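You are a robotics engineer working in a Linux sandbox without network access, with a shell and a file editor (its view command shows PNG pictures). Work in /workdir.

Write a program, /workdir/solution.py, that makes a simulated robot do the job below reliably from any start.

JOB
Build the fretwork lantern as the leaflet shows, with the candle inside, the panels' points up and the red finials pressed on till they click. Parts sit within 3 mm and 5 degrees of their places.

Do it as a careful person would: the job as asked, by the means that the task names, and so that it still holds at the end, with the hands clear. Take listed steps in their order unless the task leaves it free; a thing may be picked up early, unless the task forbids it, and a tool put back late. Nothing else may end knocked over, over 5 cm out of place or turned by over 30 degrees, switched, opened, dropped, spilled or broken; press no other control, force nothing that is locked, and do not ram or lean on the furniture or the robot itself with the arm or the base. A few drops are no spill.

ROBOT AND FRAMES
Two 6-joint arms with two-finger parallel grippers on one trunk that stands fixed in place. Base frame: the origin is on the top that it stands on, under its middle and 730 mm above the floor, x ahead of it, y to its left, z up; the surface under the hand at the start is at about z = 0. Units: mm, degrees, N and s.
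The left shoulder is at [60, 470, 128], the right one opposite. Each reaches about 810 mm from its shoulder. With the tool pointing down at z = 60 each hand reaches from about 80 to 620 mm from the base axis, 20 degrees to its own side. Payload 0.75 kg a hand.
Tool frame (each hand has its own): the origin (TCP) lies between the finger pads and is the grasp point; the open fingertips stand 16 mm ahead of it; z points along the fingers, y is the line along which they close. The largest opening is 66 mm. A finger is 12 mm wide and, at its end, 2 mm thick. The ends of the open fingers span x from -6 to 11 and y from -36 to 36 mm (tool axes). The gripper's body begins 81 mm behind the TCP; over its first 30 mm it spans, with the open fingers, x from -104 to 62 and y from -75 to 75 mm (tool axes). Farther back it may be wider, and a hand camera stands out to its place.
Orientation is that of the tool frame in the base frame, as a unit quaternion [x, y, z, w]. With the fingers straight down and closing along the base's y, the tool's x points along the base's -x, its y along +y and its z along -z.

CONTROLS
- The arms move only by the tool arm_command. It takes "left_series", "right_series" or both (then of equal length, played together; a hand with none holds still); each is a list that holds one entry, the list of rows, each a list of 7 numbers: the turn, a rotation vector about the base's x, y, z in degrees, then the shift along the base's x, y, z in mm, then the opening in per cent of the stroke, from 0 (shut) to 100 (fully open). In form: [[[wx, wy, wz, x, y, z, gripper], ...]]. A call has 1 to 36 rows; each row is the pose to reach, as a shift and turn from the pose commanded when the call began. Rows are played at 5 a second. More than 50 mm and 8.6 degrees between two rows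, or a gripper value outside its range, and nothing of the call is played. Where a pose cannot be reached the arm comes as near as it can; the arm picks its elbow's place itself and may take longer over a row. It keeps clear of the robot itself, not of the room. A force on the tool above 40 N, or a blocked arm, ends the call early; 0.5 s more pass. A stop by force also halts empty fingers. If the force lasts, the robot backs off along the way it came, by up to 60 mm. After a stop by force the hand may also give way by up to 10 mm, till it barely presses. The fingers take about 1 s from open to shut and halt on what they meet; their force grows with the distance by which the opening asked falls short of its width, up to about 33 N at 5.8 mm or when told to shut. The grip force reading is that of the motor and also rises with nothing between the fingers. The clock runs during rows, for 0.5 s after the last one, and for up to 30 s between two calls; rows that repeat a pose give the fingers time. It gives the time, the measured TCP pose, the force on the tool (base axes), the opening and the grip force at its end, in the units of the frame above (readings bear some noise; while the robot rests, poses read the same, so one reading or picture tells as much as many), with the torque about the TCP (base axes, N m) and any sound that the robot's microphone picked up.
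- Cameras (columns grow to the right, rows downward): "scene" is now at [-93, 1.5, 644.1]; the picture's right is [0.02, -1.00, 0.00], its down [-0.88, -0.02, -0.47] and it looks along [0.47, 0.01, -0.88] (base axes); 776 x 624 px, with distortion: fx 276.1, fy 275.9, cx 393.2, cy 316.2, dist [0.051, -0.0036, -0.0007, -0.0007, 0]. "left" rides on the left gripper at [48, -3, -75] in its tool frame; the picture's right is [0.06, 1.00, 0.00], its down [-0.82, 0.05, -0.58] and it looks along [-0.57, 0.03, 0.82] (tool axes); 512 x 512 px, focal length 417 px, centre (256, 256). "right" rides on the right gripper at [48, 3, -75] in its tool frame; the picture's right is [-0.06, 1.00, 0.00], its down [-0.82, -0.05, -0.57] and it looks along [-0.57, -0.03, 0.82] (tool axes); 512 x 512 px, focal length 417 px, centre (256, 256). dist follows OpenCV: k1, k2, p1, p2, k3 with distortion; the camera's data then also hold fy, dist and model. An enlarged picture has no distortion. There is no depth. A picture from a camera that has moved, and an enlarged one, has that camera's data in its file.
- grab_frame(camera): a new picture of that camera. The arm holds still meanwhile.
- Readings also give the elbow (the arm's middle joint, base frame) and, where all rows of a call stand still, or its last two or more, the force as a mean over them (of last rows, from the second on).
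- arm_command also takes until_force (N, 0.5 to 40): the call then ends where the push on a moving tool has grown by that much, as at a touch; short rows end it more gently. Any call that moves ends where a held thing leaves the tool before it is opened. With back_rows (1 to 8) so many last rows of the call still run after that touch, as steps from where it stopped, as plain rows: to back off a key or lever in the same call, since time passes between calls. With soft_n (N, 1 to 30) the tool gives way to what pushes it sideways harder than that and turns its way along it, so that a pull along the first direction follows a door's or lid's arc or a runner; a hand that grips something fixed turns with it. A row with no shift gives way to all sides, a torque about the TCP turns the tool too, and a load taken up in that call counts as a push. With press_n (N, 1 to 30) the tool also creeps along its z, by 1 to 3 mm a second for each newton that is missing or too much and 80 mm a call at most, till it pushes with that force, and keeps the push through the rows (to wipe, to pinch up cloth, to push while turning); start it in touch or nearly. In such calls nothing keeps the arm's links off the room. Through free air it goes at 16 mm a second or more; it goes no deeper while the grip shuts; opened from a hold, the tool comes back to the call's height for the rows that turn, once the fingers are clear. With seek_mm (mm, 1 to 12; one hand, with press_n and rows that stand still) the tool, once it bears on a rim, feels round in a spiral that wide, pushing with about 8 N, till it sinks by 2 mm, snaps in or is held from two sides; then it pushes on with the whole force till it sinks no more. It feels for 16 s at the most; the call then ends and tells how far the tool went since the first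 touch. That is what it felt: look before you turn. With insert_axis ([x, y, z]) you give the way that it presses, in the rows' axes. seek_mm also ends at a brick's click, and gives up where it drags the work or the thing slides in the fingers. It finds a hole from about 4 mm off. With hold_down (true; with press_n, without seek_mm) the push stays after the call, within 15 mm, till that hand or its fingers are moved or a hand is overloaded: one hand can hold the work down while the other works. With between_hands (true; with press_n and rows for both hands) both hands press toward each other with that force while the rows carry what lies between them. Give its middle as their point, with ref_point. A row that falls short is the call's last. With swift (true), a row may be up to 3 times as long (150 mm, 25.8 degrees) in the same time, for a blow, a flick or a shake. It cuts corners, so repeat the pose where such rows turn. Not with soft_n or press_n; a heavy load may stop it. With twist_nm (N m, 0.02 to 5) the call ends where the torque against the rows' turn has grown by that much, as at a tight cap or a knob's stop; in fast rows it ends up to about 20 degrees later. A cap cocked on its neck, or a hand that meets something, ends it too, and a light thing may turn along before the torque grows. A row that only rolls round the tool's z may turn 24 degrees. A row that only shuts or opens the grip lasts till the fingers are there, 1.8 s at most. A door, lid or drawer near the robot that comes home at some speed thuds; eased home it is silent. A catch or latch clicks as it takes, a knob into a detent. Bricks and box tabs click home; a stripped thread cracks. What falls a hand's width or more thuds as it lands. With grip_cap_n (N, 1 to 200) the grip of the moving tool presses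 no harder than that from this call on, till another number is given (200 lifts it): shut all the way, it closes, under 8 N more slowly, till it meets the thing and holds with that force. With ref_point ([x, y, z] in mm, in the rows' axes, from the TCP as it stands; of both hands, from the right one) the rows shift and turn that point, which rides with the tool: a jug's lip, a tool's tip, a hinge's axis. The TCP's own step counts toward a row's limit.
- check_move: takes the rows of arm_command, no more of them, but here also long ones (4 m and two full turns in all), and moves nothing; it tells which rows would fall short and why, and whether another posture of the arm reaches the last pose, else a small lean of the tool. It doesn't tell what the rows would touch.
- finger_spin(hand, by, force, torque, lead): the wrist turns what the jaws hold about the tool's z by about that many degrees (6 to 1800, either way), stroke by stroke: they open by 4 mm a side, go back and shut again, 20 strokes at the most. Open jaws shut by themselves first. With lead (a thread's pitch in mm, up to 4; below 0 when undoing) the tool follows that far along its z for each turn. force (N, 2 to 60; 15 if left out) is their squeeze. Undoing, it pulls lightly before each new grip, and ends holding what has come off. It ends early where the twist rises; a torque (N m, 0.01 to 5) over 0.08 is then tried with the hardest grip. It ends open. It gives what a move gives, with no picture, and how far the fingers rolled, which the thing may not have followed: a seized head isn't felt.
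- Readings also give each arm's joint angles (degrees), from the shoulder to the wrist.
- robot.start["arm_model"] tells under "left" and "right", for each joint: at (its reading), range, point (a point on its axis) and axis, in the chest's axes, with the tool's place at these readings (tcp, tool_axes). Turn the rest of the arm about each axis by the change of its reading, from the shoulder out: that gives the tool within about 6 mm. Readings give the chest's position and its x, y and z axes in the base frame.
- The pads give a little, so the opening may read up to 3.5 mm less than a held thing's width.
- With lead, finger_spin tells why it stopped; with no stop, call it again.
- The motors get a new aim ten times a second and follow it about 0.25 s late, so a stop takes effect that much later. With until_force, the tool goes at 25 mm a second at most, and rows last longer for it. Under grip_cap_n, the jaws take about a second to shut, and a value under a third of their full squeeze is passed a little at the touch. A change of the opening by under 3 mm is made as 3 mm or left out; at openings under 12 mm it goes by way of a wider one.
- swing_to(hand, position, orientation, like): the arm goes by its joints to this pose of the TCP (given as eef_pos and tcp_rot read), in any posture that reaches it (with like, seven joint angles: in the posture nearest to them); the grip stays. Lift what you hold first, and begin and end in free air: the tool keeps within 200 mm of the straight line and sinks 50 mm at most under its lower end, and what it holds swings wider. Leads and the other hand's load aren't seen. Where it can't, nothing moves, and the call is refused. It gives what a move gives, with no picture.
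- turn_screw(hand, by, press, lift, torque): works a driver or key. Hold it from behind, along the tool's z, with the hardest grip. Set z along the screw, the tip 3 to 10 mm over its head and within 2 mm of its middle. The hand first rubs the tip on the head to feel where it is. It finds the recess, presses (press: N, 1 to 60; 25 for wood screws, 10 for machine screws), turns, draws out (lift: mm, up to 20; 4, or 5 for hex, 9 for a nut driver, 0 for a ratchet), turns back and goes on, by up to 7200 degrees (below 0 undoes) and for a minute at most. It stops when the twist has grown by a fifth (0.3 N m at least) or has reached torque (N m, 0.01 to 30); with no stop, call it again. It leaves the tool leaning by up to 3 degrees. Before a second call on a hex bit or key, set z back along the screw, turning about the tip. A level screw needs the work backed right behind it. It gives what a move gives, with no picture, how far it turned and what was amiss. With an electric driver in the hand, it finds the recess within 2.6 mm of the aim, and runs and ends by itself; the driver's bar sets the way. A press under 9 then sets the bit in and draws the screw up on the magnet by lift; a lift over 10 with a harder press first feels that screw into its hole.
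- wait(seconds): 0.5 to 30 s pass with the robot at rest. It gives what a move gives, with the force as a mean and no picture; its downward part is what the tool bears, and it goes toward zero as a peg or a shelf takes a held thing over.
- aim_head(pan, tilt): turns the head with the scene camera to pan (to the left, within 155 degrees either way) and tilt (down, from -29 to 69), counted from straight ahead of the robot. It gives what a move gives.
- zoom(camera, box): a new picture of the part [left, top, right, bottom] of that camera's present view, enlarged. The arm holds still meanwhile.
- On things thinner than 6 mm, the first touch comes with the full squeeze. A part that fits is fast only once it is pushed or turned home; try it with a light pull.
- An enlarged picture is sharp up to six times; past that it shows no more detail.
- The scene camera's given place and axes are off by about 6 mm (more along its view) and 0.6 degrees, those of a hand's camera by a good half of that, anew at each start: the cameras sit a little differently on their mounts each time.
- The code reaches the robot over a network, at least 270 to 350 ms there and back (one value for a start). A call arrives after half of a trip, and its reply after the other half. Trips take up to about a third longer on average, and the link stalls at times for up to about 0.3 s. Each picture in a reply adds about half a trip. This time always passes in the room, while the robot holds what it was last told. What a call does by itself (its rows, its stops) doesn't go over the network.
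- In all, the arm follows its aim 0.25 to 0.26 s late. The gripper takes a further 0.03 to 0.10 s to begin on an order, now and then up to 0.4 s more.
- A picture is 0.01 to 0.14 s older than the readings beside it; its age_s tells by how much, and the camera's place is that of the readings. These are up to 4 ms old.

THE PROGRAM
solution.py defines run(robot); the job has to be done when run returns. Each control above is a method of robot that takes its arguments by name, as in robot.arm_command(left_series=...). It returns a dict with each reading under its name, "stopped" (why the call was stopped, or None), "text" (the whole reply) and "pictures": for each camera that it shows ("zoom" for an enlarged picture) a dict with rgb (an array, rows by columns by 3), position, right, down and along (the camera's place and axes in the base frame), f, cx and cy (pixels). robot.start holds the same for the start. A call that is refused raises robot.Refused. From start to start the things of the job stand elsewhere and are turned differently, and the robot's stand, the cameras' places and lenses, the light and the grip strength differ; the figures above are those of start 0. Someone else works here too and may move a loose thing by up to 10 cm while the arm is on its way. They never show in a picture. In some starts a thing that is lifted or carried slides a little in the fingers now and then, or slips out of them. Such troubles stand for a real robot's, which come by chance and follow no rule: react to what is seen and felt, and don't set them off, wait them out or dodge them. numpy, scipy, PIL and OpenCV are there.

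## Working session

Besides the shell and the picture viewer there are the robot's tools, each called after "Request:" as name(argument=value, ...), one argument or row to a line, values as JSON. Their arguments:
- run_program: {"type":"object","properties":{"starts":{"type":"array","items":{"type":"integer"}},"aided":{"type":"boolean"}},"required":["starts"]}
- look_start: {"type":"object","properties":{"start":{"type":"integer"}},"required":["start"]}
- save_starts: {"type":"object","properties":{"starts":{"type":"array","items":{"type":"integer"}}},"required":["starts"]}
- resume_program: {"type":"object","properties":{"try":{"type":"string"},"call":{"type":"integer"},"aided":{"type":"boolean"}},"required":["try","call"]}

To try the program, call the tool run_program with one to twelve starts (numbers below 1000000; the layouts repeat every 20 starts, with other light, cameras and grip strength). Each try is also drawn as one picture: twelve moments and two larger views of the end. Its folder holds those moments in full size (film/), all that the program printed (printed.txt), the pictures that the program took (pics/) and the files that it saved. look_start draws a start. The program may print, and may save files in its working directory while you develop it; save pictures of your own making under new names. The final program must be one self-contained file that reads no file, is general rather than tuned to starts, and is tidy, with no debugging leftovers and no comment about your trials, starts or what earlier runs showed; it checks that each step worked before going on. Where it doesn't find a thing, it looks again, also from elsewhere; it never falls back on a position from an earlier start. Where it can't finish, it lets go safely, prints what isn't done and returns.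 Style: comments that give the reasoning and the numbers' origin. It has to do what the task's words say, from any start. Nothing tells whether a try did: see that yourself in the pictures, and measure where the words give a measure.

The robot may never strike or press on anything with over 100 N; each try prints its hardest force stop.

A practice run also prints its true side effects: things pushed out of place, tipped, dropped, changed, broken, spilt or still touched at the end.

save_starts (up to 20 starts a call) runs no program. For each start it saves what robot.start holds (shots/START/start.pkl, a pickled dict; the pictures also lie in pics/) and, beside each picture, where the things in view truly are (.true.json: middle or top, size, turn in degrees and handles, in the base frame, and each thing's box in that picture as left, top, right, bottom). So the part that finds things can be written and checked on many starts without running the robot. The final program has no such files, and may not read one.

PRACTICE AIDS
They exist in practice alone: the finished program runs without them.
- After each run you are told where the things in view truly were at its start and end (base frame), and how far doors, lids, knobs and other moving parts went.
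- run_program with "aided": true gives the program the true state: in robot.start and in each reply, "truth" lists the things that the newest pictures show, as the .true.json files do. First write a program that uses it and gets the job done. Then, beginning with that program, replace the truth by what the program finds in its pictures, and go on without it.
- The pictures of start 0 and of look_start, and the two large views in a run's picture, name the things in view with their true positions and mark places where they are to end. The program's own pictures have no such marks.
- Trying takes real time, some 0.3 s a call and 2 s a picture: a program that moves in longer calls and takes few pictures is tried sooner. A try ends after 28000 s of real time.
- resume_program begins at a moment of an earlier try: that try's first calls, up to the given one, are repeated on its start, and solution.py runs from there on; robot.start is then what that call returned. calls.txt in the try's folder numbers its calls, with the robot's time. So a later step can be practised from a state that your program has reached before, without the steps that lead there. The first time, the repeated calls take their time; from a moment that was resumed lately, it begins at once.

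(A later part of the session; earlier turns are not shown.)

```bash
cd /workdir && ls && wc -l src/*.py dev/*.py && cat src/a_geom.py src/b_shape.py
```

```text
dev
pics
runs
shots
solution.py
src
start0
   97 src/a_geom.py
  138 src/b_shape.py
   99 src/c_parts.py
  166 src/d_fit.py
  223 src/e_arm.py
   89 src/f_calib.py
    8 dev/build.py
   46 dev/common.py
   29 dev/kin.py
   79 dev/lib0.py
   66 dev/load.py
   12 dev/mont.py
   11 dev/plot.py
   19 dev/t_measure.py
   36 dev/t_post.py
 1118 total
import itertools
import re

import cv2
import numpy as np
from scipy.spatial import ConvexHull
from scipy.spatial.transform import Rotation

# ----------------------------------------------------------------------------
# Geometry. Poses are 4x4 matrices; lengths are mm and angles degrees.
# ----------------------------------------------------------------------------
UP = np.array([0.0, 0.0, 1.0])


def rot_x(a):
    c, s = np.cos(np.radians(a)), np.sin(np.radians(a))
    return np.array([[1.0, 0, 0], [0, c, -s], [0, s, c]])


def rot_y(a):
    c, s = np.cos(np.radians(a)), np.sin(np.radians(a))
    return np.array([[c, 0, s], [0, 1.0, 0], [-s, 0, c]])


def rot_z(a):
    c, s = np.cos(np.radians(a)), np.sin(np.radians(a))
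    return np.array([[c, -s, 0], [s, c, 0], [0, 0, 1.0]])


def from_rotvec(v):
    return cv2.Rodrigues(np.radians(np.asarray(v, float)))[0]


def to_rotvec(R):
    return Rotation.from_matrix(R).as_rotvec(degrees=True)


def frame(p=(0, 0, 0), R=None):
    T = np.eye(4)
    T[:3, 3] = p
    if R is not None:
        T[:3, :3] = R
    return T


def inv(T):
    return frame(-T[:3, :3].T @ T[:3, 3], T[:3, :3].T)


def apply(T, points):
    return np.asarray(points, float) @ T[:3, :3].T + T[:3, 3]


def shifted(T, d):
    return frame(T[:3, 3] + d, T[:3, :3])


def nudged(T, d):
    """T shifted by d[:3] and turned about its own origin by the rotation vector d[3:]."""
    return frame(T[:3, 3] + d[:3], from_rotvec(d[3:]) @ T[:3, :3])


def difference(A, B):
    """The d for which nudged(B, d) is A."""
    return np.r_[A[:3, 3] - B[:3, 3], to_rotvec(A[:3, :3] @ B[:3, :3].T)]


def norm(v):
    return float(np.linalg.norm(v))


def unit(v):
    return np.asarray(v, float) / np.maximum(np.linalg.norm(v, axis=-1, keepdims=True), 1e-9)


def wrap(a, period=360.0):
    return (a + period / 2) % period - period / 2


def yaw_of(T):
    return float(np.degrees(np.arctan2(T[1, 0] - T[0, 1], T[0, 0] + T[1, 1])))


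def tilt_of(T):
    return float(np.degrees(np.arccos(np.clip(T[2, 2], -1, 1))))


def upright(T):
    """T with its tilt taken out."""
    return frame(T[:3, 3], rot_z(yaw_of(T)))


def pointing(yaw, lean=0.0, roll=0.0):
    """Tool axes with the fingers down and the hand's camera looking towards the bearing yaw;
    with lean the fingers point ahead along that bearing."""
    return rot_z(yaw) @ rot_y(-lean) @ rot_x(roll) @ np.diag([-1.0, 1.0, -1.0])


# ----------------------------------------------------------------------------
# Shapes: the edges that a camera can see of a part, and the solids that hide things.
# ----------------------------------------------------------------------------
class Solid:
    """A convex body, given by its corners."""

    def __init__(self, corners):
        self.corners = np.asarray(corners, float)
        planes = ConvexHull(self.corners).equations
        self.planes = planes[np.unique(planes.round(4), axis=0, return_index=True)[1]]

    def hides(self, eye, points, margin):
        """Which points lie behind the body, grown by margin, as seen from eye."""
        start = self.planes[:, :3] @ eye + self.planes[:, 3] - margin
        slope = (points - eye) @ self.planes[:, :3].T
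        slope[np.abs(slope) < 1e-9] = 1e-9
        t = -start / slope
        enter = np.where(slope < 0, t, 0).max(axis=1)
        leave = np.where(slope > 0, t, 1).min(axis=1)
        return (enter < leave) & (enter < 1)

    def distance(self, points):
        """A lower bound on each point's distance from the body; below zero inside."""
        return (points @ self.planes[:, :3].T + self.planes[:, 3]).max(axis=1)


def box(x, y, z):
    return Solid(list(itertools.product(x, y, z)))


def ring(radius, z, centre=(0, 0), n=12):
    a = np.arange(n) * 2 * np.pi / n
    return np.c_[centre[0] + radius * np.cos(a), centre[1] + radius * np.sin(a), np.full(n, float(z))]


class Shape:
    """Points along a part's edges, each with the edge's direction and its kind.

    An edge has the material on its left, seen from outside the part. Kind RIM says that the
    other side is a hole, which is the darker side; kind EDGE says nothing about the sides.
    """
    EDGE, RIM = 0, 1

    def __init__(self):
        self.samples = np.zeros((0, 9))     # point, direction, kind, weight, tag
        self.turned = []                    # round bodies, whose edges depend on the point of view
        self.solids = []                    # (solid, pose)

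    def _add(self, points, directions, kind, weight, tag):
        extra = np.tile([kind, weight, tag], (len(points), 1))
        self.samples = np.vstack([self.samples, np.c_[points, directions, extra]])

    def line(self, a, b, step=3.0, kind=EDGE, weight=1.0, tag=0):
        a, b = np.array(a, float), np.array(b, float)
        n = max(1, round(norm(b - a) / step))
        t = (np.arange(n)[:, None] + 1.0) / (n + 1.0)
        self._add(a + t * (b - a), np.tile(unit(b - a), (n, 1)), kind, weight, tag)

    def outline(self, corners, z, **how):
        for a, b in zip(corners, corners[1:] + corners[:1]):
            self.line((*a, z), (*b, z), **how)

    def circle(self, radius, z, centre=(0, 0), step=3.0, kind=EDGE, weight=1.0, tag=0):
        points = ring(radius, z, centre, max(8, round(2 * np.pi * radius / step)))
        along = unit(np.cross(UP, points - (*centre, z)))
        self._add(points, -along if kind == self.RIM else along, kind, weight, tag)

    def lathe(self, profile, creases=(), step=2.0):
        """A convex body of revolution about z through the (radius, z) pairs of profile, from the bottom up.
        It shows its outline, and an edge all round at the pairs whose numbers are in creases."""
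        self.turned.append((np.array(profile, float), creases, step, np.eye(4)))
        self.add_solid(Solid(np.vstack([ring(r, z, n=16) for r, z in profile])))

    def add_solid(self, solid):
        self.solids.append((solid, np.eye(4)))

    def joined(self, other, T):
        """This shape together with another one at the pose T in it."""
        both = Shape()
        moved = other.samples.copy()
        moved[:, :3] = apply(T, moved[:, :3])
        moved[:, 3:6] = moved[:, 3:6] @ T[:3, :3].T
        both.samples = np.vstack([self.samples, moved])
        both.turned = self.turned + [(*rest, T @ P) for *rest, P in other.turned]
        both.solids = self.solids + [(s, T @ P) for s, P in other.solids]
        return both

    def placed(self, T):
        return [(s, T @ P) for s, P in self.solids]

    def seen_from(self, eye):
        """The samples, with the outlines that the round surfaces show from eye (in the part's frame)."""
        rows = [self.samples]
        for profile, creases, step, P in self.turned:
            points, directions = outline_of(profile, creases, step, apply(inv(P), eye))
            rest = np.tile([self.EDGE, 1.0, 0], (len(points), 1))
            rows.append(np.c_[apply(P, points), directions @ P[:3, :3].T, rest])
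        return np.vstack(rows)


def outline_of(profile, creases, step, eye):
    """Points and directions along the edges that a body of revolution shows from eye."""
    normals = np.vstack([[0, -1], unit(np.diff(profile, axis=0))[:, ::-1] * (1, -1), [0, 1]])
    bearing, far = np.arctan2(eye[1], eye[0]), max(np.hypot(eye[0], eye[1]), 1e-6)
    points, directions = [], []
    for k, (r, z) in enumerate(profile):
        # A circle of the profile is an outline where one face beside it turns to the eye and the other away.
        circle = ring(r, z, n=max(8, round(2 * np.pi * r / step)))
        out = unit(circle * (1, 1, 0))
        below, above = (n_r * (out @ eye - r) + n_z * (eye[2] - z) > 0 for n_r, n_z in normals[k:k + 2])
        shown = (below | above) if k in creases else (below != above)
        points.append(circle[shown])
        directions.append(np.cross(UP, out[shown]))
        # So are the two lines of the cone above it where its normal is square to the line of sight.
        n_r, n_z = normals[k + 1]
        c = (n_r * r + n_z * (z - eye[2])) / (n_r * far) if abs(n_r) > 1e-6 else 2.0
        if abs(c) < 0.98:
            n = max(1, round(norm(profile[k + 1] - profile[k]) / step))
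            t = (np.arange(n)[:, None] + 0.5) / n
            for a in (bearing - np.arccos(c), bearing + np.arccos(c)):
                low, high = (np.array([p * np.cos(a), p * np.sin(a), h]) for p, h in profile[k:k + 2])
                points.append(low + t * (high - low))
                directions.append(np.tile(unit(high - low), (n, 1)))
    return np.vstack(points), np.vstack(directions)


def hidden(eye, points, solids, margin):
    out = np.zeros(len(points), bool)
    for solid, T in solids:
        back = inv(T)
        out |= solid.hides(apply(back, eye), apply(back, points), margin)
    return out


def square(half, centre=(0, 0)):
    return [(centre[0] + half * i, centre[1] + half * j) for i, j in ((1, 1), (-1, 1), (-1, -1), (1, -1))]
```

```bash
cd /workdir && cat src/c_parts.py src/d_fit.py
```

```text
# ----------------------------------------------------------------------------
# The kit's parts, measured in close-up pictures. Each part's origin is the middle of the
# face that it stands on; a post's is the middle of its shoulder, above the tenon.
# ----------------------------------------------------------------------------
PITCH = 46.0            # from the lantern's axis to a post's, along each side
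FOOT_TOP = 22.0
RECESS_RADIUS, RECESS_DEPTH = 23.45, 4.8
TENON, POST_BODY, PIN = 16.0, 105.0, 21.0
PANEL_HALF, PANEL_HEIGHT = 40.5, 104.0
ROOF_THICK, ROOF_HOLE = 10.0, 26.4
CORNERS = square(PITCH)


def make_foot():
    s = Shape()
    s.outline(square(63.55), FOOT_TOP - 0.45, step=6, weight=0.5, tag=1)
    s.outline(square(63.7), 0.45, step=8, weight=0.3, tag=2)
    for corner in CORNERS:
        s.outline(square(6.05, corner)[::-1], FOOT_TOP, step=2, kind=Shape.RIM, tag=3)
    s.circle(RECESS_RADIUS, FOOT_TOP, step=4, weight=0.7, tag=4)
    s.add_solid(box((-63.5, 63.5), (-63.5, 63.5), (0.5, FOOT_TOP - 0.5)))
    return s


def make_post():
    """The grooves, 5 mm wide and deep, are in the faces towards -x and -y."""
    s = Shape()
    h, w, floor = 9.88, 2.5, -5.0       # the rounded corners show 0.1 mm inside the 20 mm square
    section = [(h, h), (-h, h), (-h, w), (floor, w), (floor, -w), (-h, -w), (-h, -h),
               (-w, -h), (-w, floor), (w, floor), (w, -h), (h, -h)]
    for z, tag in ((0.2, 1), (POST_BODY - 0.2, 2)):
        s.outline(section, z, step=1.5, tag=tag)
    for x, y in section:
        if max(abs(x), abs(y)) == h:
            s.line((x, y, 0), (x, y, POST_BODY), step=5, tag=3 if abs(x) == abs(y) else 4)
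    s.outline(square(6), -TENON, step=2, tag=5)
    for x, y in square(6):
        s.line((x, y, -TENON), (x, y, 0), tag=6)
    s.lathe([(3.5, POST_BODY - 1), (3.5, POST_BODY + PIN - 2), (2.0, POST_BODY + PIN)], creases=[2], step=1.5)
    for x, y in (((floor, h), (floor, h)), ((-h, h), (w, h)), ((w, h), (-h, h)), ((-h, -w), (-h, -w))):
        s.add_solid(box(x, y, (0.2, POST_BODY - 0.2)))
    s.add_solid(box((-6, 6), (-6, 6), (-TENON, 0.2)))
    return s


def make_panel():
    s = Shape()
    rim = [(PANEL_HALF * i, 2 * j) for i, j in square(1)]
    for z, tag in ((0, 1), (PANEL_HEIGHT, 2)):
        s.outline(rim, z, step=3, tag=tag)
    for x, y in rim:
        s.line((x, y, 0), (x, y, PANEL_HEIGHT), step=4, tag=3)
    s.add_solid(box((-PANEL_HALF, PANEL_HALF), (-2, 2), (0, PANEL_HEIGHT)))
    return s


def make_roof():
    s = Shape()
    s.outline(square(61.65), ROOF_THICK - 0.45, step=6, weight=0.5, tag=1)
    s.outline(square(61.65), 0.45, step=8, weight=0.3, tag=2)
    for corner in CORNERS:
        s.circle(4.05, ROOF_THICK, corner, step=1.5, kind=Shape.RIM, tag=3)
    s.circle(ROOF_HOLE, ROOF_THICK, step=4, tag=4)
    s.add_solid(box((-61.6, 61.6), (-61.6, 61.6), (0.5, ROOF_THICK - 0.5)))
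    return s


def make_cup():
    s = Shape()
    s.lathe([(22.0, 0), (22.85, 1), (22.85, 14)], creases=[2])
    s.circle(20.8, 14, step=2)
    return s


def make_candle():
    s = Shape()
    s.lathe([(17.4, 0), (18.85, 2), (18.85, 34.2), (16.5, 38)], creases=[3])
    return s


def make_finial():
    s = Shape()
    s.lathe([(8.85, 0), (8.85, 3)], step=1.3)
    s.lathe([(8.85, 3), (11, 5.1), (11, 16), (9.4, 20.6), (5.5, 24)], step=1.0)
    return s


def make_cowl():
    s = Shape()
    s.lathe([(24.7, 0), (25.8, 2), (25.8, 7)], step=3)
    s.lathe([(30.95, 7), (30.95, 9), (24.3, 15.7), (16.9, 19.3), (7.5, 22)], creases=[1], step=3)
    s.lathe([(7.5, 20), (7.5, 36), (4, 39)], creases=[1, 2], step=1.5)
    return s


FOOT, POST, PANEL, ROOF = make_foot(), make_post(), make_panel(), make_roof()
CUP, CANDLE, FINIAL, COWL = make_cup(), make_candle(), make_finial(), make_cowl()

# ----------------------------------------------------------------------------
# Pictures, and fitting a shape's edges to them.
# ----------------------------------------------------------------------------
class View:
    """A picture without distortion, and the pose of its camera (x right, y down, z along)."""

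    def __init__(self, picture):
        self.rgb = picture["rgb"]
        self.smooth = cv2.GaussianBlur(self.rgb.astype(np.float32), (0, 0), 0.7)
        axes = np.c_[picture["right"], picture["down"], picture["along"]]
        self.pose = frame(picture["position"], Rotation.from_matrix(axes).as_matrix())
        self.f = picture["f"]
        # The given centre counts from the picture's corner, array indices from the first pixel's middle.
        self.centre = np.array([picture["cx"], picture["cy"]]) - 0.5
        self.size = np.array(self.rgb.shape[1::-1])
        self.screens = []       # solids in front of everything: the hand's own fingers

    @property
    def eye(self):
        return self.pose[:3, 3]

    def project(self, points):
        c = apply(inv(self.pose), points)
        return self.centre + self.f * c[..., :2] / np.maximum(c[..., 2:], 1e-3)

    def ray(self, pixel):
        xy = (np.asarray(pixel, float) - self.centre) / self.f
        return np.concatenate([xy, np.ones_like(xy[..., :1])], axis=-1) @ self.pose[:3, :3].T

    def on_level(self, pixel, z):
        d = self.ray(pixel)
        return self.eye + d * (z - self.eye[2]) / np.minimum(d[..., 2:], -1e-3)

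    def shows(self, points, border=3):
        uv = self.project(points)
        return ((uv > border) & (uv < self.size - 1 - border)).all(axis=-1)

    def colours(self, uv):
        uv = np.asarray(uv, np.float32)
        grid = uv.reshape(uv.shape[0], -1, 2)
        out = cv2.remap(self.smooth, grid[..., 0], grid[..., 1], cv2.INTER_LINEAR, borderMode=cv2.BORDER_REPLICATE)
        return out.reshape(*uv.shape[:-1], 3)


def warmth(rgb):
    """Every part of the kit is redder than it is blue; the table, the leaflet and the robot are not."""
    return (rgb[..., 0] - rgb[..., 2]) / (rgb[..., 0] + rgb[..., 2] + 12.0)


class Matches:
    """For each visible edge sample of a shape: the likeliest picture edges along its normal."""
    PEAKS = 4

    def __init__(self, view, shape, T, others, spread):
        rows = shape.seen_from(apply(inv(T), view.eye))
        points = apply(T, rows[:, :3])
        along = view.project(points + 0.01 * rows[:, 3:6] @ T[:3, :3].T) - view.project(points)
        depth = (points - view.eye) @ view.pose[:3, 2]
        keep = view.shows(points) & (depth > 10)
        keep &= np.linalg.norm(along, axis=1) * depth / (0.01 * view.f) > 0.08     # not seen end-on
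        keep[keep] = ~(hidden(view.eye, points[keep], shape.placed(T), -0.12)
                       | hidden(view.eye, points[keep], others, 0.4)
                       | hidden(view.eye, points[keep], view.screens, 0.0))
        self.rows, self.points, depth = rows[keep], points[keep], depth[keep]
        self.count = len(self.rows)
        if not self.count:
            return
        along = unit(along[keep])
        self.normal = np.c_[-along[:, 1], along[:, 0]]      # to the edge's right, away from the material
        self.uv = view.project(self.points)
        self.scale = view.f / depth                         # pixels per mm
        slant = ((self.uv - view.centre) / view.f * self.normal).sum(axis=1)
        pull = np.c_[self.normal, -slant] @ view.pose[:3, :3].T * self.scale[:, None]
        self.jacobian = np.c_[pull, np.radians(np.cross(self.points - T[:3, 3], pull))]
        self.doubt = np.sqrt(((self.jacobian @ spread) ** 2).sum(axis=1))
        self._find_peaks(view, along, int(np.clip(2.5 * np.percentile(self.doubt, 90) + 4, 5, 90)))

    def _find_peaks(self, view, along, reach):
        steps = np.arange(-reach - 2, reach + 3, dtype=float)
        line = self.uv[:, None] + steps[None, :, None] * self.normal[:, None]
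        profile = sum(view.colours(line + k * along[:, None]) for k in (-1.5, 0, 1.5)) / 3
        change = (profile[:, 2:] - profile[:, :-2]) / 2
        steep = np.linalg.norm(change, axis=2)
        before, here, after = steep[:, :-2], steep[:, 1:-1], steep[:, 2:]
        inner, outer = profile[:, :-4], profile[:, 4:]
        # Contrast is taken relative to the brightness; 4 % a pixel is about what wood grain gives.
        contrast = here / (np.linalg.norm(profile[:, 2:-2], axis=2) + 40)
        strength = contrast ** 2 / (contrast ** 2 + 0.035 ** 2)
        strength *= (here > before) & (here >= after)
        strength *= np.maximum(warmth(inner), warmth(outer)) > 0.07
        strength *= (self.rows[:, 6, None] != Shape.RIM) | (outer.sum(axis=2) < inner.sum(axis=2))
        inside = ((line[:, 2:-2] > 1) & (line[:, 2:-2] < view.size - 2)).all(axis=2)
        strength *= inside
        offset = steps[2:-2] + 0.5 * (before - after) / np.minimum(before - 2 * here + after, -1e-6) * (strength > 0)
        near = np.exp(-0.5 * (offset / (2 * self.doubt[:, None] + 3)) ** 2)
        best = np.argsort(-strength * near, axis=1)[:, :self.PEAKS]
        self.offset = np.take_along_axis(offset, best, axis=1)
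        self.strength = np.take_along_axis(strength, best, axis=1)


class Fit:
    """A fitted pose, its covariance, and the share of the visible edges that were found in the picture."""

    def __init__(self, pose, covariance, support, count):
        self.pose, self.covariance, self.support, self.count = pose, covariance, support, count

    @property
    def sigma(self):
        return np.sqrt(np.diag(self.covariance))


def fit_pose(views, shape, guess, sigma, others=(), tries=1500):
    """The pose near guess at which the shape's edges lie on the pictures' edges.

    sigma says how far off the guess may be: six standard deviations (shift, turn) or a covariance.
    Many poses drawn from that spread are scored first, since a part's edges run close beside
    one another and a plain descent would settle on the wrong one.
    """
    prior = np.diag(np.square(sigma, dtype=float)) if np.ndim(sigma) == 1 else np.array(sigma)
    stiffness, root = np.linalg.inv(prior), np.linalg.cholesky(prior)
    rng = np.random.default_rng(0)
    T, result = guess, Fit(guess, prior, 0.0, 0)
    for share, draws in ((1.0, tries), (0.35, tries // 3), (0.08, 0), (0.02, 0)):
        found = [m for m in (Matches(v, shape, T, others, share * root) for v in views) if m.count]
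        if sum(m.count for m in found) < 6:
            return Fit(guess, prior, 0.0, 0)
        J, offset, strength, doubt, scale, rows = (
            np.concatenate([getattr(m, k) for m in found])
            for k in ("jacobian", "offset", "strength", "doubt", "scale", "rows"))
        weight = rows[:, 7]
        sharp = np.hypot(0.55, 0.1 * scale)         # pixels: blur, and 0.1 mm for the model
        moved = difference(T, guess)

        def agreement(d, width):
            miss = offset - (d @ J.T)[..., None]
            return strength * np.exp(-0.5 * (miss / width[:, None]) ** 2)

        def score(d, width):
            far = np.einsum("...i,ij,...j", d + moved, stiffness, d + moved)
            return agreement(d, width).max(axis=-1) @ weight - 0.004 * weight.sum() * far

        def descend(d, widths):
            for width in widths:
                agree = agreement(d, width)
                total = agree.sum(axis=1)
                target = (agree * offset).sum(axis=1) / (total + 1e-9)
                # Neighbouring samples share their errors, so about three count as one.
                w = weight * total / (total + 0.3) / width ** 2 / 3
                H = J.T @ (J * w[:, None]) + stiffness
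                d = np.linalg.solve(H, J.T @ (w * target) - stiffness @ moved)
            return d, H

        starts = np.zeros((1, 6))
        if draws:
            drawn = (rng.standard_normal((draws, 6)) @ (share * root).T).astype(np.float32)
            marks = np.concatenate([score(part, np.hypot(sharp, 0.25 * doubt))
                                    for part in np.array_split(drawn, 1 + draws // 200)])
            starts = np.vstack([starts, drawn[np.argsort(-marks)[:10]]])
        widths = [np.hypot(sharp, k * doubt) for k in (0.25, 0.25, 0.15, 0.1, 0.05, 0, 0, 0)]
        d, H = max((descend(d, widths) for d in starts), key=lambda r: score(r[0], sharp))
        T = nudged(T, d)
        hits = (np.abs(offset - (J @ d)[:, None]) < 2 * sharp[:, None]) & (strength > 0.25)
        result = Fit(T, np.linalg.inv(H), float(hits.any(axis=1) @ weight / weight.sum()), len(weight))
    return result
```

```bash
cd /workdir && cat src/e_arm.py src/f_calib.py
```

```text
# ----------------------------------------------------------------------------
# An arm. Its joints read up to five degrees off and stick within a dead band, so every move
# is worked out in joint angles, corrected for both, and only then turned into rows.
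# ----------------------------------------------------------------------------
class Trouble(Exception):
    """A step that didn't work out, in words."""


def wedge(*levels):
    """A finger's piece through (z, x from, x to, y from, y to), y counted outwards from the fingertip's face."""
    return Solid([(x, y, z) for z, x0, x1, y0, y1 in levels for x in (x0, x1) for y in (y0, y1)])


# The hand in its tool frame, measured in pictures from the other hand's camera.
FINGER = [wedge((16.3, -2, 9.3, -0.3, 2.6), (-37, -23, 19.5, 2.5, 27)),
          wedge((-37, -23, 19.5, 2.5, 27), (-52, -29, 29, 3.5, 29), (-80, -20, 20, 4.5, 29))]
HAND_BODY = [box((-37, 31), (-76, 76), (-116, -78)),        # the rail
             box((20, 62), (-9, 9), (-96, -72)),            # the camera
             box((-120, -36), (-24, 24), (-144, -92)),      # a bracket on the other side
             box((-39, 30), (-36, 36), (-228, -116))]       # the wrist


def fingers(tool, opening):
    return [(piece, tool @ np.diag([1.0, side, 1, 1]) @ frame([0, opening / 2, 0]))
            for side in (1, -1) for piece in FINGER]


class Arm:
    # Link lengths and the upper arm's crank (mm, degrees), fitted to the readings.
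    UPPER, CRANK, FORE, HAND = 305.85, 11.21, 300.0, 199.7
    # Joint ranges with a margin. The waist is refused beyond -55 and 76 degrees ("would meet the
    # robot's body"), and the wrist is kept bent, away from the posture where two of its axes line up.
    LOW = np.array([-50.0, -95.0, 24.0, -150.0, 12.0, -170.0])
    HIGH = np.array([75.0, 68.0, 165.0, 150.0, 123.0, 170.0])
    STROKE = 66.0

    def __init__(self, robot, name):
        self.robot, self.name = robot, name
        self.side = 1 if name == "right" else -1
        self.shoulder = np.array([60.0, -470.0 * self.side, 128.1])
        self.errors = np.zeros(15)      # of the joints' zeros, the camera's mount and the base's place
        self._read(robot.start)
        self.mount = inv(self.forward(self.q)) @ View(robot.start["pictures"][name]).pose
        self.aim = self.q.copy()        # the joint angles last commanded
        self.aim_known = False
        self.asked = self.STROKE        # the opening last commanded
        # A joint comes to rest at its aim, plus its droop, less its dead band in the way that it went.
        # Both are learnt on the move, from these typical values on.
        self.droop = np.array([0.0, 0.7, 0.6, 0.0, 0.0, 0.0])
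        self.band = np.array([0.33, 0.62, 0.5, 0.16, 0.13, 0.33])
        self.doubt = np.array([np.diag([b, 0.25 * b]) ** 2 for b in self.band])

    # -- kinematics --
    def links(self, q):
        """The elbow, the wrist and the tool's pose for true joint angles."""
        R = rot_z(self.side * q[0])
        elbow = self.shoulder + R @ rot_y(q[1] + self.CRANK)[:, 2] * self.UPPER
        R = R @ rot_y(q[1] + q[2])
        wrist = elbow + R[:, 2] * self.FORE
        R = R @ rot_z(self.side * q[3]) @ rot_y(q[4]) @ rot_z(self.side * q[5])
        return elbow, wrist, frame(wrist + R[:, 2] * self.HAND, R)

    def forward(self, q):
        return self.links(q)[2]

    def backward(self, T):
        w = T[:3, 3] - self.HAND * T[:3, 2] - self.shoulder
        far = norm(w)
        if not 20 < far < self.UPPER + self.FORE:
            return None
        bearing = np.degrees(np.arctan2(w[1], w[0]))
        slope = np.degrees(np.arctan2(np.hypot(w[0], w[1]), w[2]))
        upper = slope - np.degrees(np.arccos((self.UPPER ** 2 + far ** 2 - self.FORE ** 2) / (2 * self.UPPER * far)))
        fore = slope + np.degrees(np.arccos((self.FORE ** 2 + far ** 2 - self.UPPER ** 2) / (2 * self.FORE * far)))
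        M = (rot_z(bearing) @ rot_y(fore)).T @ T[:3, :3]
        return np.array([self.side * bearing, upper - self.CRANK, fore - upper + self.CRANK,
                         self.side * np.degrees(np.arctan2(M[1, 2], M[0, 2])),
                         np.degrees(np.arccos(np.clip(M[2, 2], -1, 1))),
                         self.side * np.degrees(np.arctan2(M[2, 1], -M[2, 0]))])

    def tool_at(self, q):
        """The tool's true pose at these readings."""
        return shifted(self.forward(q + self.errors[:6]), self.errors[12:])

    def camera_at(self, q, errors=None):
        errors = self.errors if errors is None else errors
        return shifted(self.forward(q + errors[:6]), errors[12:]) @ nudged(self.mount, errors[6:12])

    def joints_for(self, T, margin=0.0):
        """The readings at which the tool truly is at T, or None where that is out of reach."""
        q = self.backward(shifted(T, -self.errors[12:]))
        if q is None:
            return None
        q = q - self.errors[:6]
        return q if (q > self.LOW + margin).all() and (q < self.HIGH - margin).all() else None

    @property
    def tool(self):
        return self.tool_at(self.q)

    # -- readings --
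    def _read(self, reply):
        """The joints' readings are rounded to 0.1 degrees, which is a millimetre at the tool,
        so the three large joints are taken from the tool's position."""
        self.reply = reply
        q = np.delete(np.array(reply[self.name + "_joint angles"], float), 2)
        here = self.forward(q)[:3, 3]
        J = np.array([self.forward(q + 0.1 * step)[:3, 3] - here for step in np.eye(6)[:3]]).T / 0.1
        q[:3] += np.linalg.solve(J.T @ J + np.eye(3), J.T @ (reply[self.name + "_eef_pos"] - here))
        self.q = q
        self.opening = reply[self.name + "_opening"]

    def look(self, towards=None, zoom=1.0):
        """A picture from the hand's camera; enlarged about the point towards, if zoom is over 1."""
        if zoom > 1:
            c = apply(inv(self.camera_at(self.q)), towards)
            half = 256 / zoom
            u, v = np.clip(256 + 417 * c[:2] / c[2], half, 512 - half)
            reply = self.robot.zoom(camera=self.name, box=[float(k) for k in (u - half, v - half, u + half, v + half)])
            view = View(reply["pictures"]["zoom"])
        else:
            view = View(self.robot.grab_frame(camera=self.name)["pictures"][self.name])
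        view.q = self.q = self.backward(view.pose @ inv(self.mount))
        view.pose = self.camera_at(view.q)
        view.tool = self.tool_at(view.q)
        view.screens = fingers(view.tool, self.opening)
        return view

    # -- moves --
    def play(self, aims, opening=None, **how):
        """Commands these joint angles, one row each. Returns whether all rows were played."""
        if opening is not None:
            self.asked = float(np.clip(opening, 0, self.STROKE))
        for first in range(0, len(aims), 36):
            part, start = np.array(aims[first:first + 36]), self.forward(self.aim)
            rows = [np.r_[np.roll(difference(self.forward(a), start), 3), 100 * self.asked / self.STROKE].tolist()
                    for a in part]
            self._read(self.robot.arm_command(**{self.name + "_series": [rows]}, **how))
            if self.reply["stopped"] or "out of reach" in self.reply["text"]:
                self.lose_aim()
                return False
            self.aim = part[-1].copy()
        return True

    def lose_aim(self):
        """After a stop, the command lies somewhere near the arm."""
        self.aim, self.aim_known = self.q - self.droop, False

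    def fix_aim(self):
        """Rows count from a command that can't be read; swing_to, in free air, sets it to a known pose."""
        if not self.aim_known:
            aim = np.clip(self.q - self.droop, self.LOW, self.HIGH)
            T = self.forward(aim)
            try:
                self._read(self.robot.swing_to(hand=self.name, position=T[:3, 3].tolist(),
                                               orientation=Rotation.from_matrix(T[:3, :3]).as_quat().tolist(),
                                               like=np.insert(aim, 2, 0).tolist()))
                self.aim, self.aim_known = aim, not self.reply["stopped"]
            except self.robot.Refused:
                pass

    def follow(self, path, free=True, rest=3, **how):
        """Takes the joints through the readings in path, each aim a dead band ahead of its joint.
        After some rows of rest the aims drop back to the middle of the bands, where the joints don't creep.
        A free move touches nothing, so its end tells of droop and bands."""
        before, path = self.q, np.array(path)
        busy = np.abs(path - before).max(axis=0) > 0.1 * self.band
        way, aims = np.zeros(6), []
        for q, step in zip(path, np.diff(np.vstack([before, path]), axis=0)):
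            way = np.where(busy & (np.abs(step) > 1e-4), np.sign(step), way)
            aims.append(q - self.droop + way * self.band)
        played = self.play(aims + aims[-1:] * rest + [path[-1] - self.droop] * (rest > 0), **how)
        if played and free and rest:
            travel = min(np.abs(path[-1] - before).max() / 20, 1.0)
            for j in np.flatnonzero(way):       # a Kalman step for each joint that was sent somewhere
                P = self.doubt[j] + np.diag([0.03 + 0.6 * travel, 0.01 + 0.06 * travel]) ** 2 * self.band[j] ** 2
                H = np.array([1.0, -way[j]])
                gain = P @ H / (H @ P @ H + 0.03 ** 2 + (0.12 * self.band[j]) ** 2)
                change = gain * (self.q[j] - path[-1, j])
                self.droop[j] += change[0]
                self.band[j] = np.clip(self.band[j] + change[1], 0.06, 1.2)
                self.doubt[j] = P - np.outer(gain, H @ P)
        return played

    def between(self, a, b, pace):
        """Joint angles from a to b, easing in and out, with at most pace mm a row."""
        poses = [self.forward(a + (b - a) * t) for t in np.linspace(0, 1, 9)]
        steps = np.array([difference(B, A) for A, B in zip(poses, poses[1:])])
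        need = 8 * max(np.linalg.norm(steps[:, :3], axis=1).max() / pace,
                       np.linalg.norm(steps[:, 3:], axis=1).max() / 6.5)
        speed = np.r_[0.4, np.ones(max(int(np.ceil(need - 1)), 0)), 0.45, 0.15]
        return a + (b - a) * (np.cumsum(speed) / speed.sum())[:, None]

    def swing(self, q, pace=34.0, **how):
        self.fix_aim()
        return self.follow(self.between(self.q, q, pace), **how)

    def line(self, T, pace=10.0, start=None):
        """The joint angles along the straight line to the tool pose T, at pace mm a row."""
        start = self.tool if start is None else start
        d = difference(T, start)
        n = int(max(1, np.ceil(norm(d[:3]) / pace), np.ceil(norm(d[3:]) / 5)))
        path = [self.joints_for(nudged(start, d * k / n), margin=-1.0) for k in range(1, n + 1)]
        if any(q is None for q in path):
            raise Trouble(f"the {self.name} arm can't reach that far")
        return path

    def slide(self, T, pace=10.0, **how):
        return self.follow(self.line(T, pace), **how)

    def settle(self, T, within=0.4, point=(0, 0, 0), tries=6):
        """Brings the tool to T in small steps, till the given point of it (tool frame) is that near."""
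        for _ in range(tries):
            if norm(apply(self.tool, point) - apply(T, point)) < within and norm(difference(self.tool, T)[3:]) < 0.5:
                return True
            self.slide(T, pace=5.0)
        return False

    def grip(self, opening, **how):
        self.play([self.q - self.droop] * 2, opening=opening, **how)
        return self.opening


# ----------------------------------------------------------------------------
# Calibration. Pictures of the foot from many postures give the errors of each arm's joint
# zeros, camera mount and base; those alone explain the true poses to about 0.2 mm.
# ----------------------------------------------------------------------------
class Calibration:
    # Spread of the errors: joint zeros (degrees), the mount (mm, degrees) and the base (mm).
    ARM_SIGMA = np.array([1.2, 1.2, 1.2, 3.0, 3.0, 3.0, 3.0, 3.0, 3.0, 0.35, 0.35, 0.35, 4.0, 4.0, 0.7])
    # What the model leaves unexplained in one picture (mm, degrees).
    REST = np.diag([0.18, 0.18, 0.18, 0.06, 0.06, 0.06]) ** 2

    def __init__(self, arms):
        self.arms = list(arms)
        self.sigma = np.tile(self.ARM_SIGMA, len(self.arms))
        self.state = np.zeros(len(self.sigma))      # the arms' errors, then six for each place of the foot
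        self.covariance = np.diag(self.sigma ** 2)
        self.places = []
        self.sights = []

    def new_place(self, guess, shift, turn):
        """The foot lies flat on the table, somewhere near guess."""
        sigma = [shift, shift, 0.3, 0.05, 0.05, turn]
        self.places.append(guess)
        self.sigma, self.state = np.r_[self.sigma, sigma], np.r_[self.state, np.zeros(6)]
        grown = np.diag(self.sigma ** 2)
        grown[:-6, :-6] = self.covariance
        self.covariance = grown

    @property
    def foot(self):
        return nudged(self.places[-1], self.state[-6:])

    def _columns(self, arm, place):
        return np.r_[15 * self.arms.index(arm) + np.arange(15), 15 * len(self.arms) + 6 * place + np.arange(6)]

    def _miss(self, arm, q, seen, place):
        """How far a sight of the foot (its pose in the camera's frame) is from the foot, and the Jacobian."""
        columns = self._columns(arm, place)

        def miss(x):
            return difference(arm.camera_at(q, x[:15]) @ seen, nudged(self.places[place], x[15:]))

        here = miss(self.state[columns])
        J = np.zeros((6, len(self.state)))
        J[:, columns] = np.array([miss(self.state[columns] + 0.01 * step) - here for step in np.eye(21)]).T / 0.01
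        return here, J

    def jacobian(self, arm, q):
        return self._miss(arm, q, inv(arm.camera_at(q)) @ self.foot, len(self.places) - 1)[1]

    def observe(self, arm, view, others):
        """Fits the foot in a picture from the arm's camera and learns from it. Returns whether it was found."""
        J = self.jacobian(arm, view.q)
        spread = J @ self.covariance @ J.T * 1.5 + 16 * self.REST
        fit = fit_pose([view], FOOT, self.foot, spread, others, tries=5000 if np.trace(spread) > 40 else 1000)
        fit = fit_pose([view], FOOT, fit.pose, [2, 2, 2, 1, 1, 1], others, tries=300)
        if fit.support < 0.7 or fit.count < 90:
            return False
        self.sights.append((arm, view.q, inv(view.pose) @ fit.pose, len(self.places) - 1,
                            np.linalg.inv(fit.covariance + self.REST)))
        for _ in range(2):
            H = np.diag(self.sigma ** -2.0)
            g = H @ self.state
            for *sight, weight in self.sights:
                miss, J = self._miss(*sight)
                weight = weight / (1 + miss @ weight @ miss / 30)       # a wrong fit mustn't spoil the rest
                H, g = H + J.T @ weight @ J, g + J.T @ weight @ miss
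            self.covariance = np.linalg.inv(H)
            self.state = self.state - self.covariance @ g
        for k, each in enumerate(self.arms):
            each.errors = self.state[15 * k:15 * k + 15]
        return True

    def postures(self, arm, count):
        """Reachable postures from which the camera has the foot in the part of its picture above the fingers."""
        rng, found = np.random.default_rng(len(self.sights)), []
        for _ in range(60 * count):
            R = pointing(rng.uniform(-180, 180), rng.uniform(-25, 45), rng.uniform(-25, 25))
            sight = unit([rng.uniform(-0.15, 0.15), -0.3, 1.0]) * rng.uniform(230, 330)
            q = arm.joints_for(frame(apply(self.foot, [0, 0, FOOT_TOP]) - R @ apply(arm.mount, sight), R), margin=3)
            if q is not None:
                found.append(q)
        return found[:count]

    def worth(self, arm, q):
        """What a picture from this posture would tell, in nats."""
        J = self.jacobian(arm, q)
        return 0.5 * np.linalg.slogdet(np.eye(6) + np.linalg.solve(self.REST, J @ self.covariance @ J.T))[1]
```

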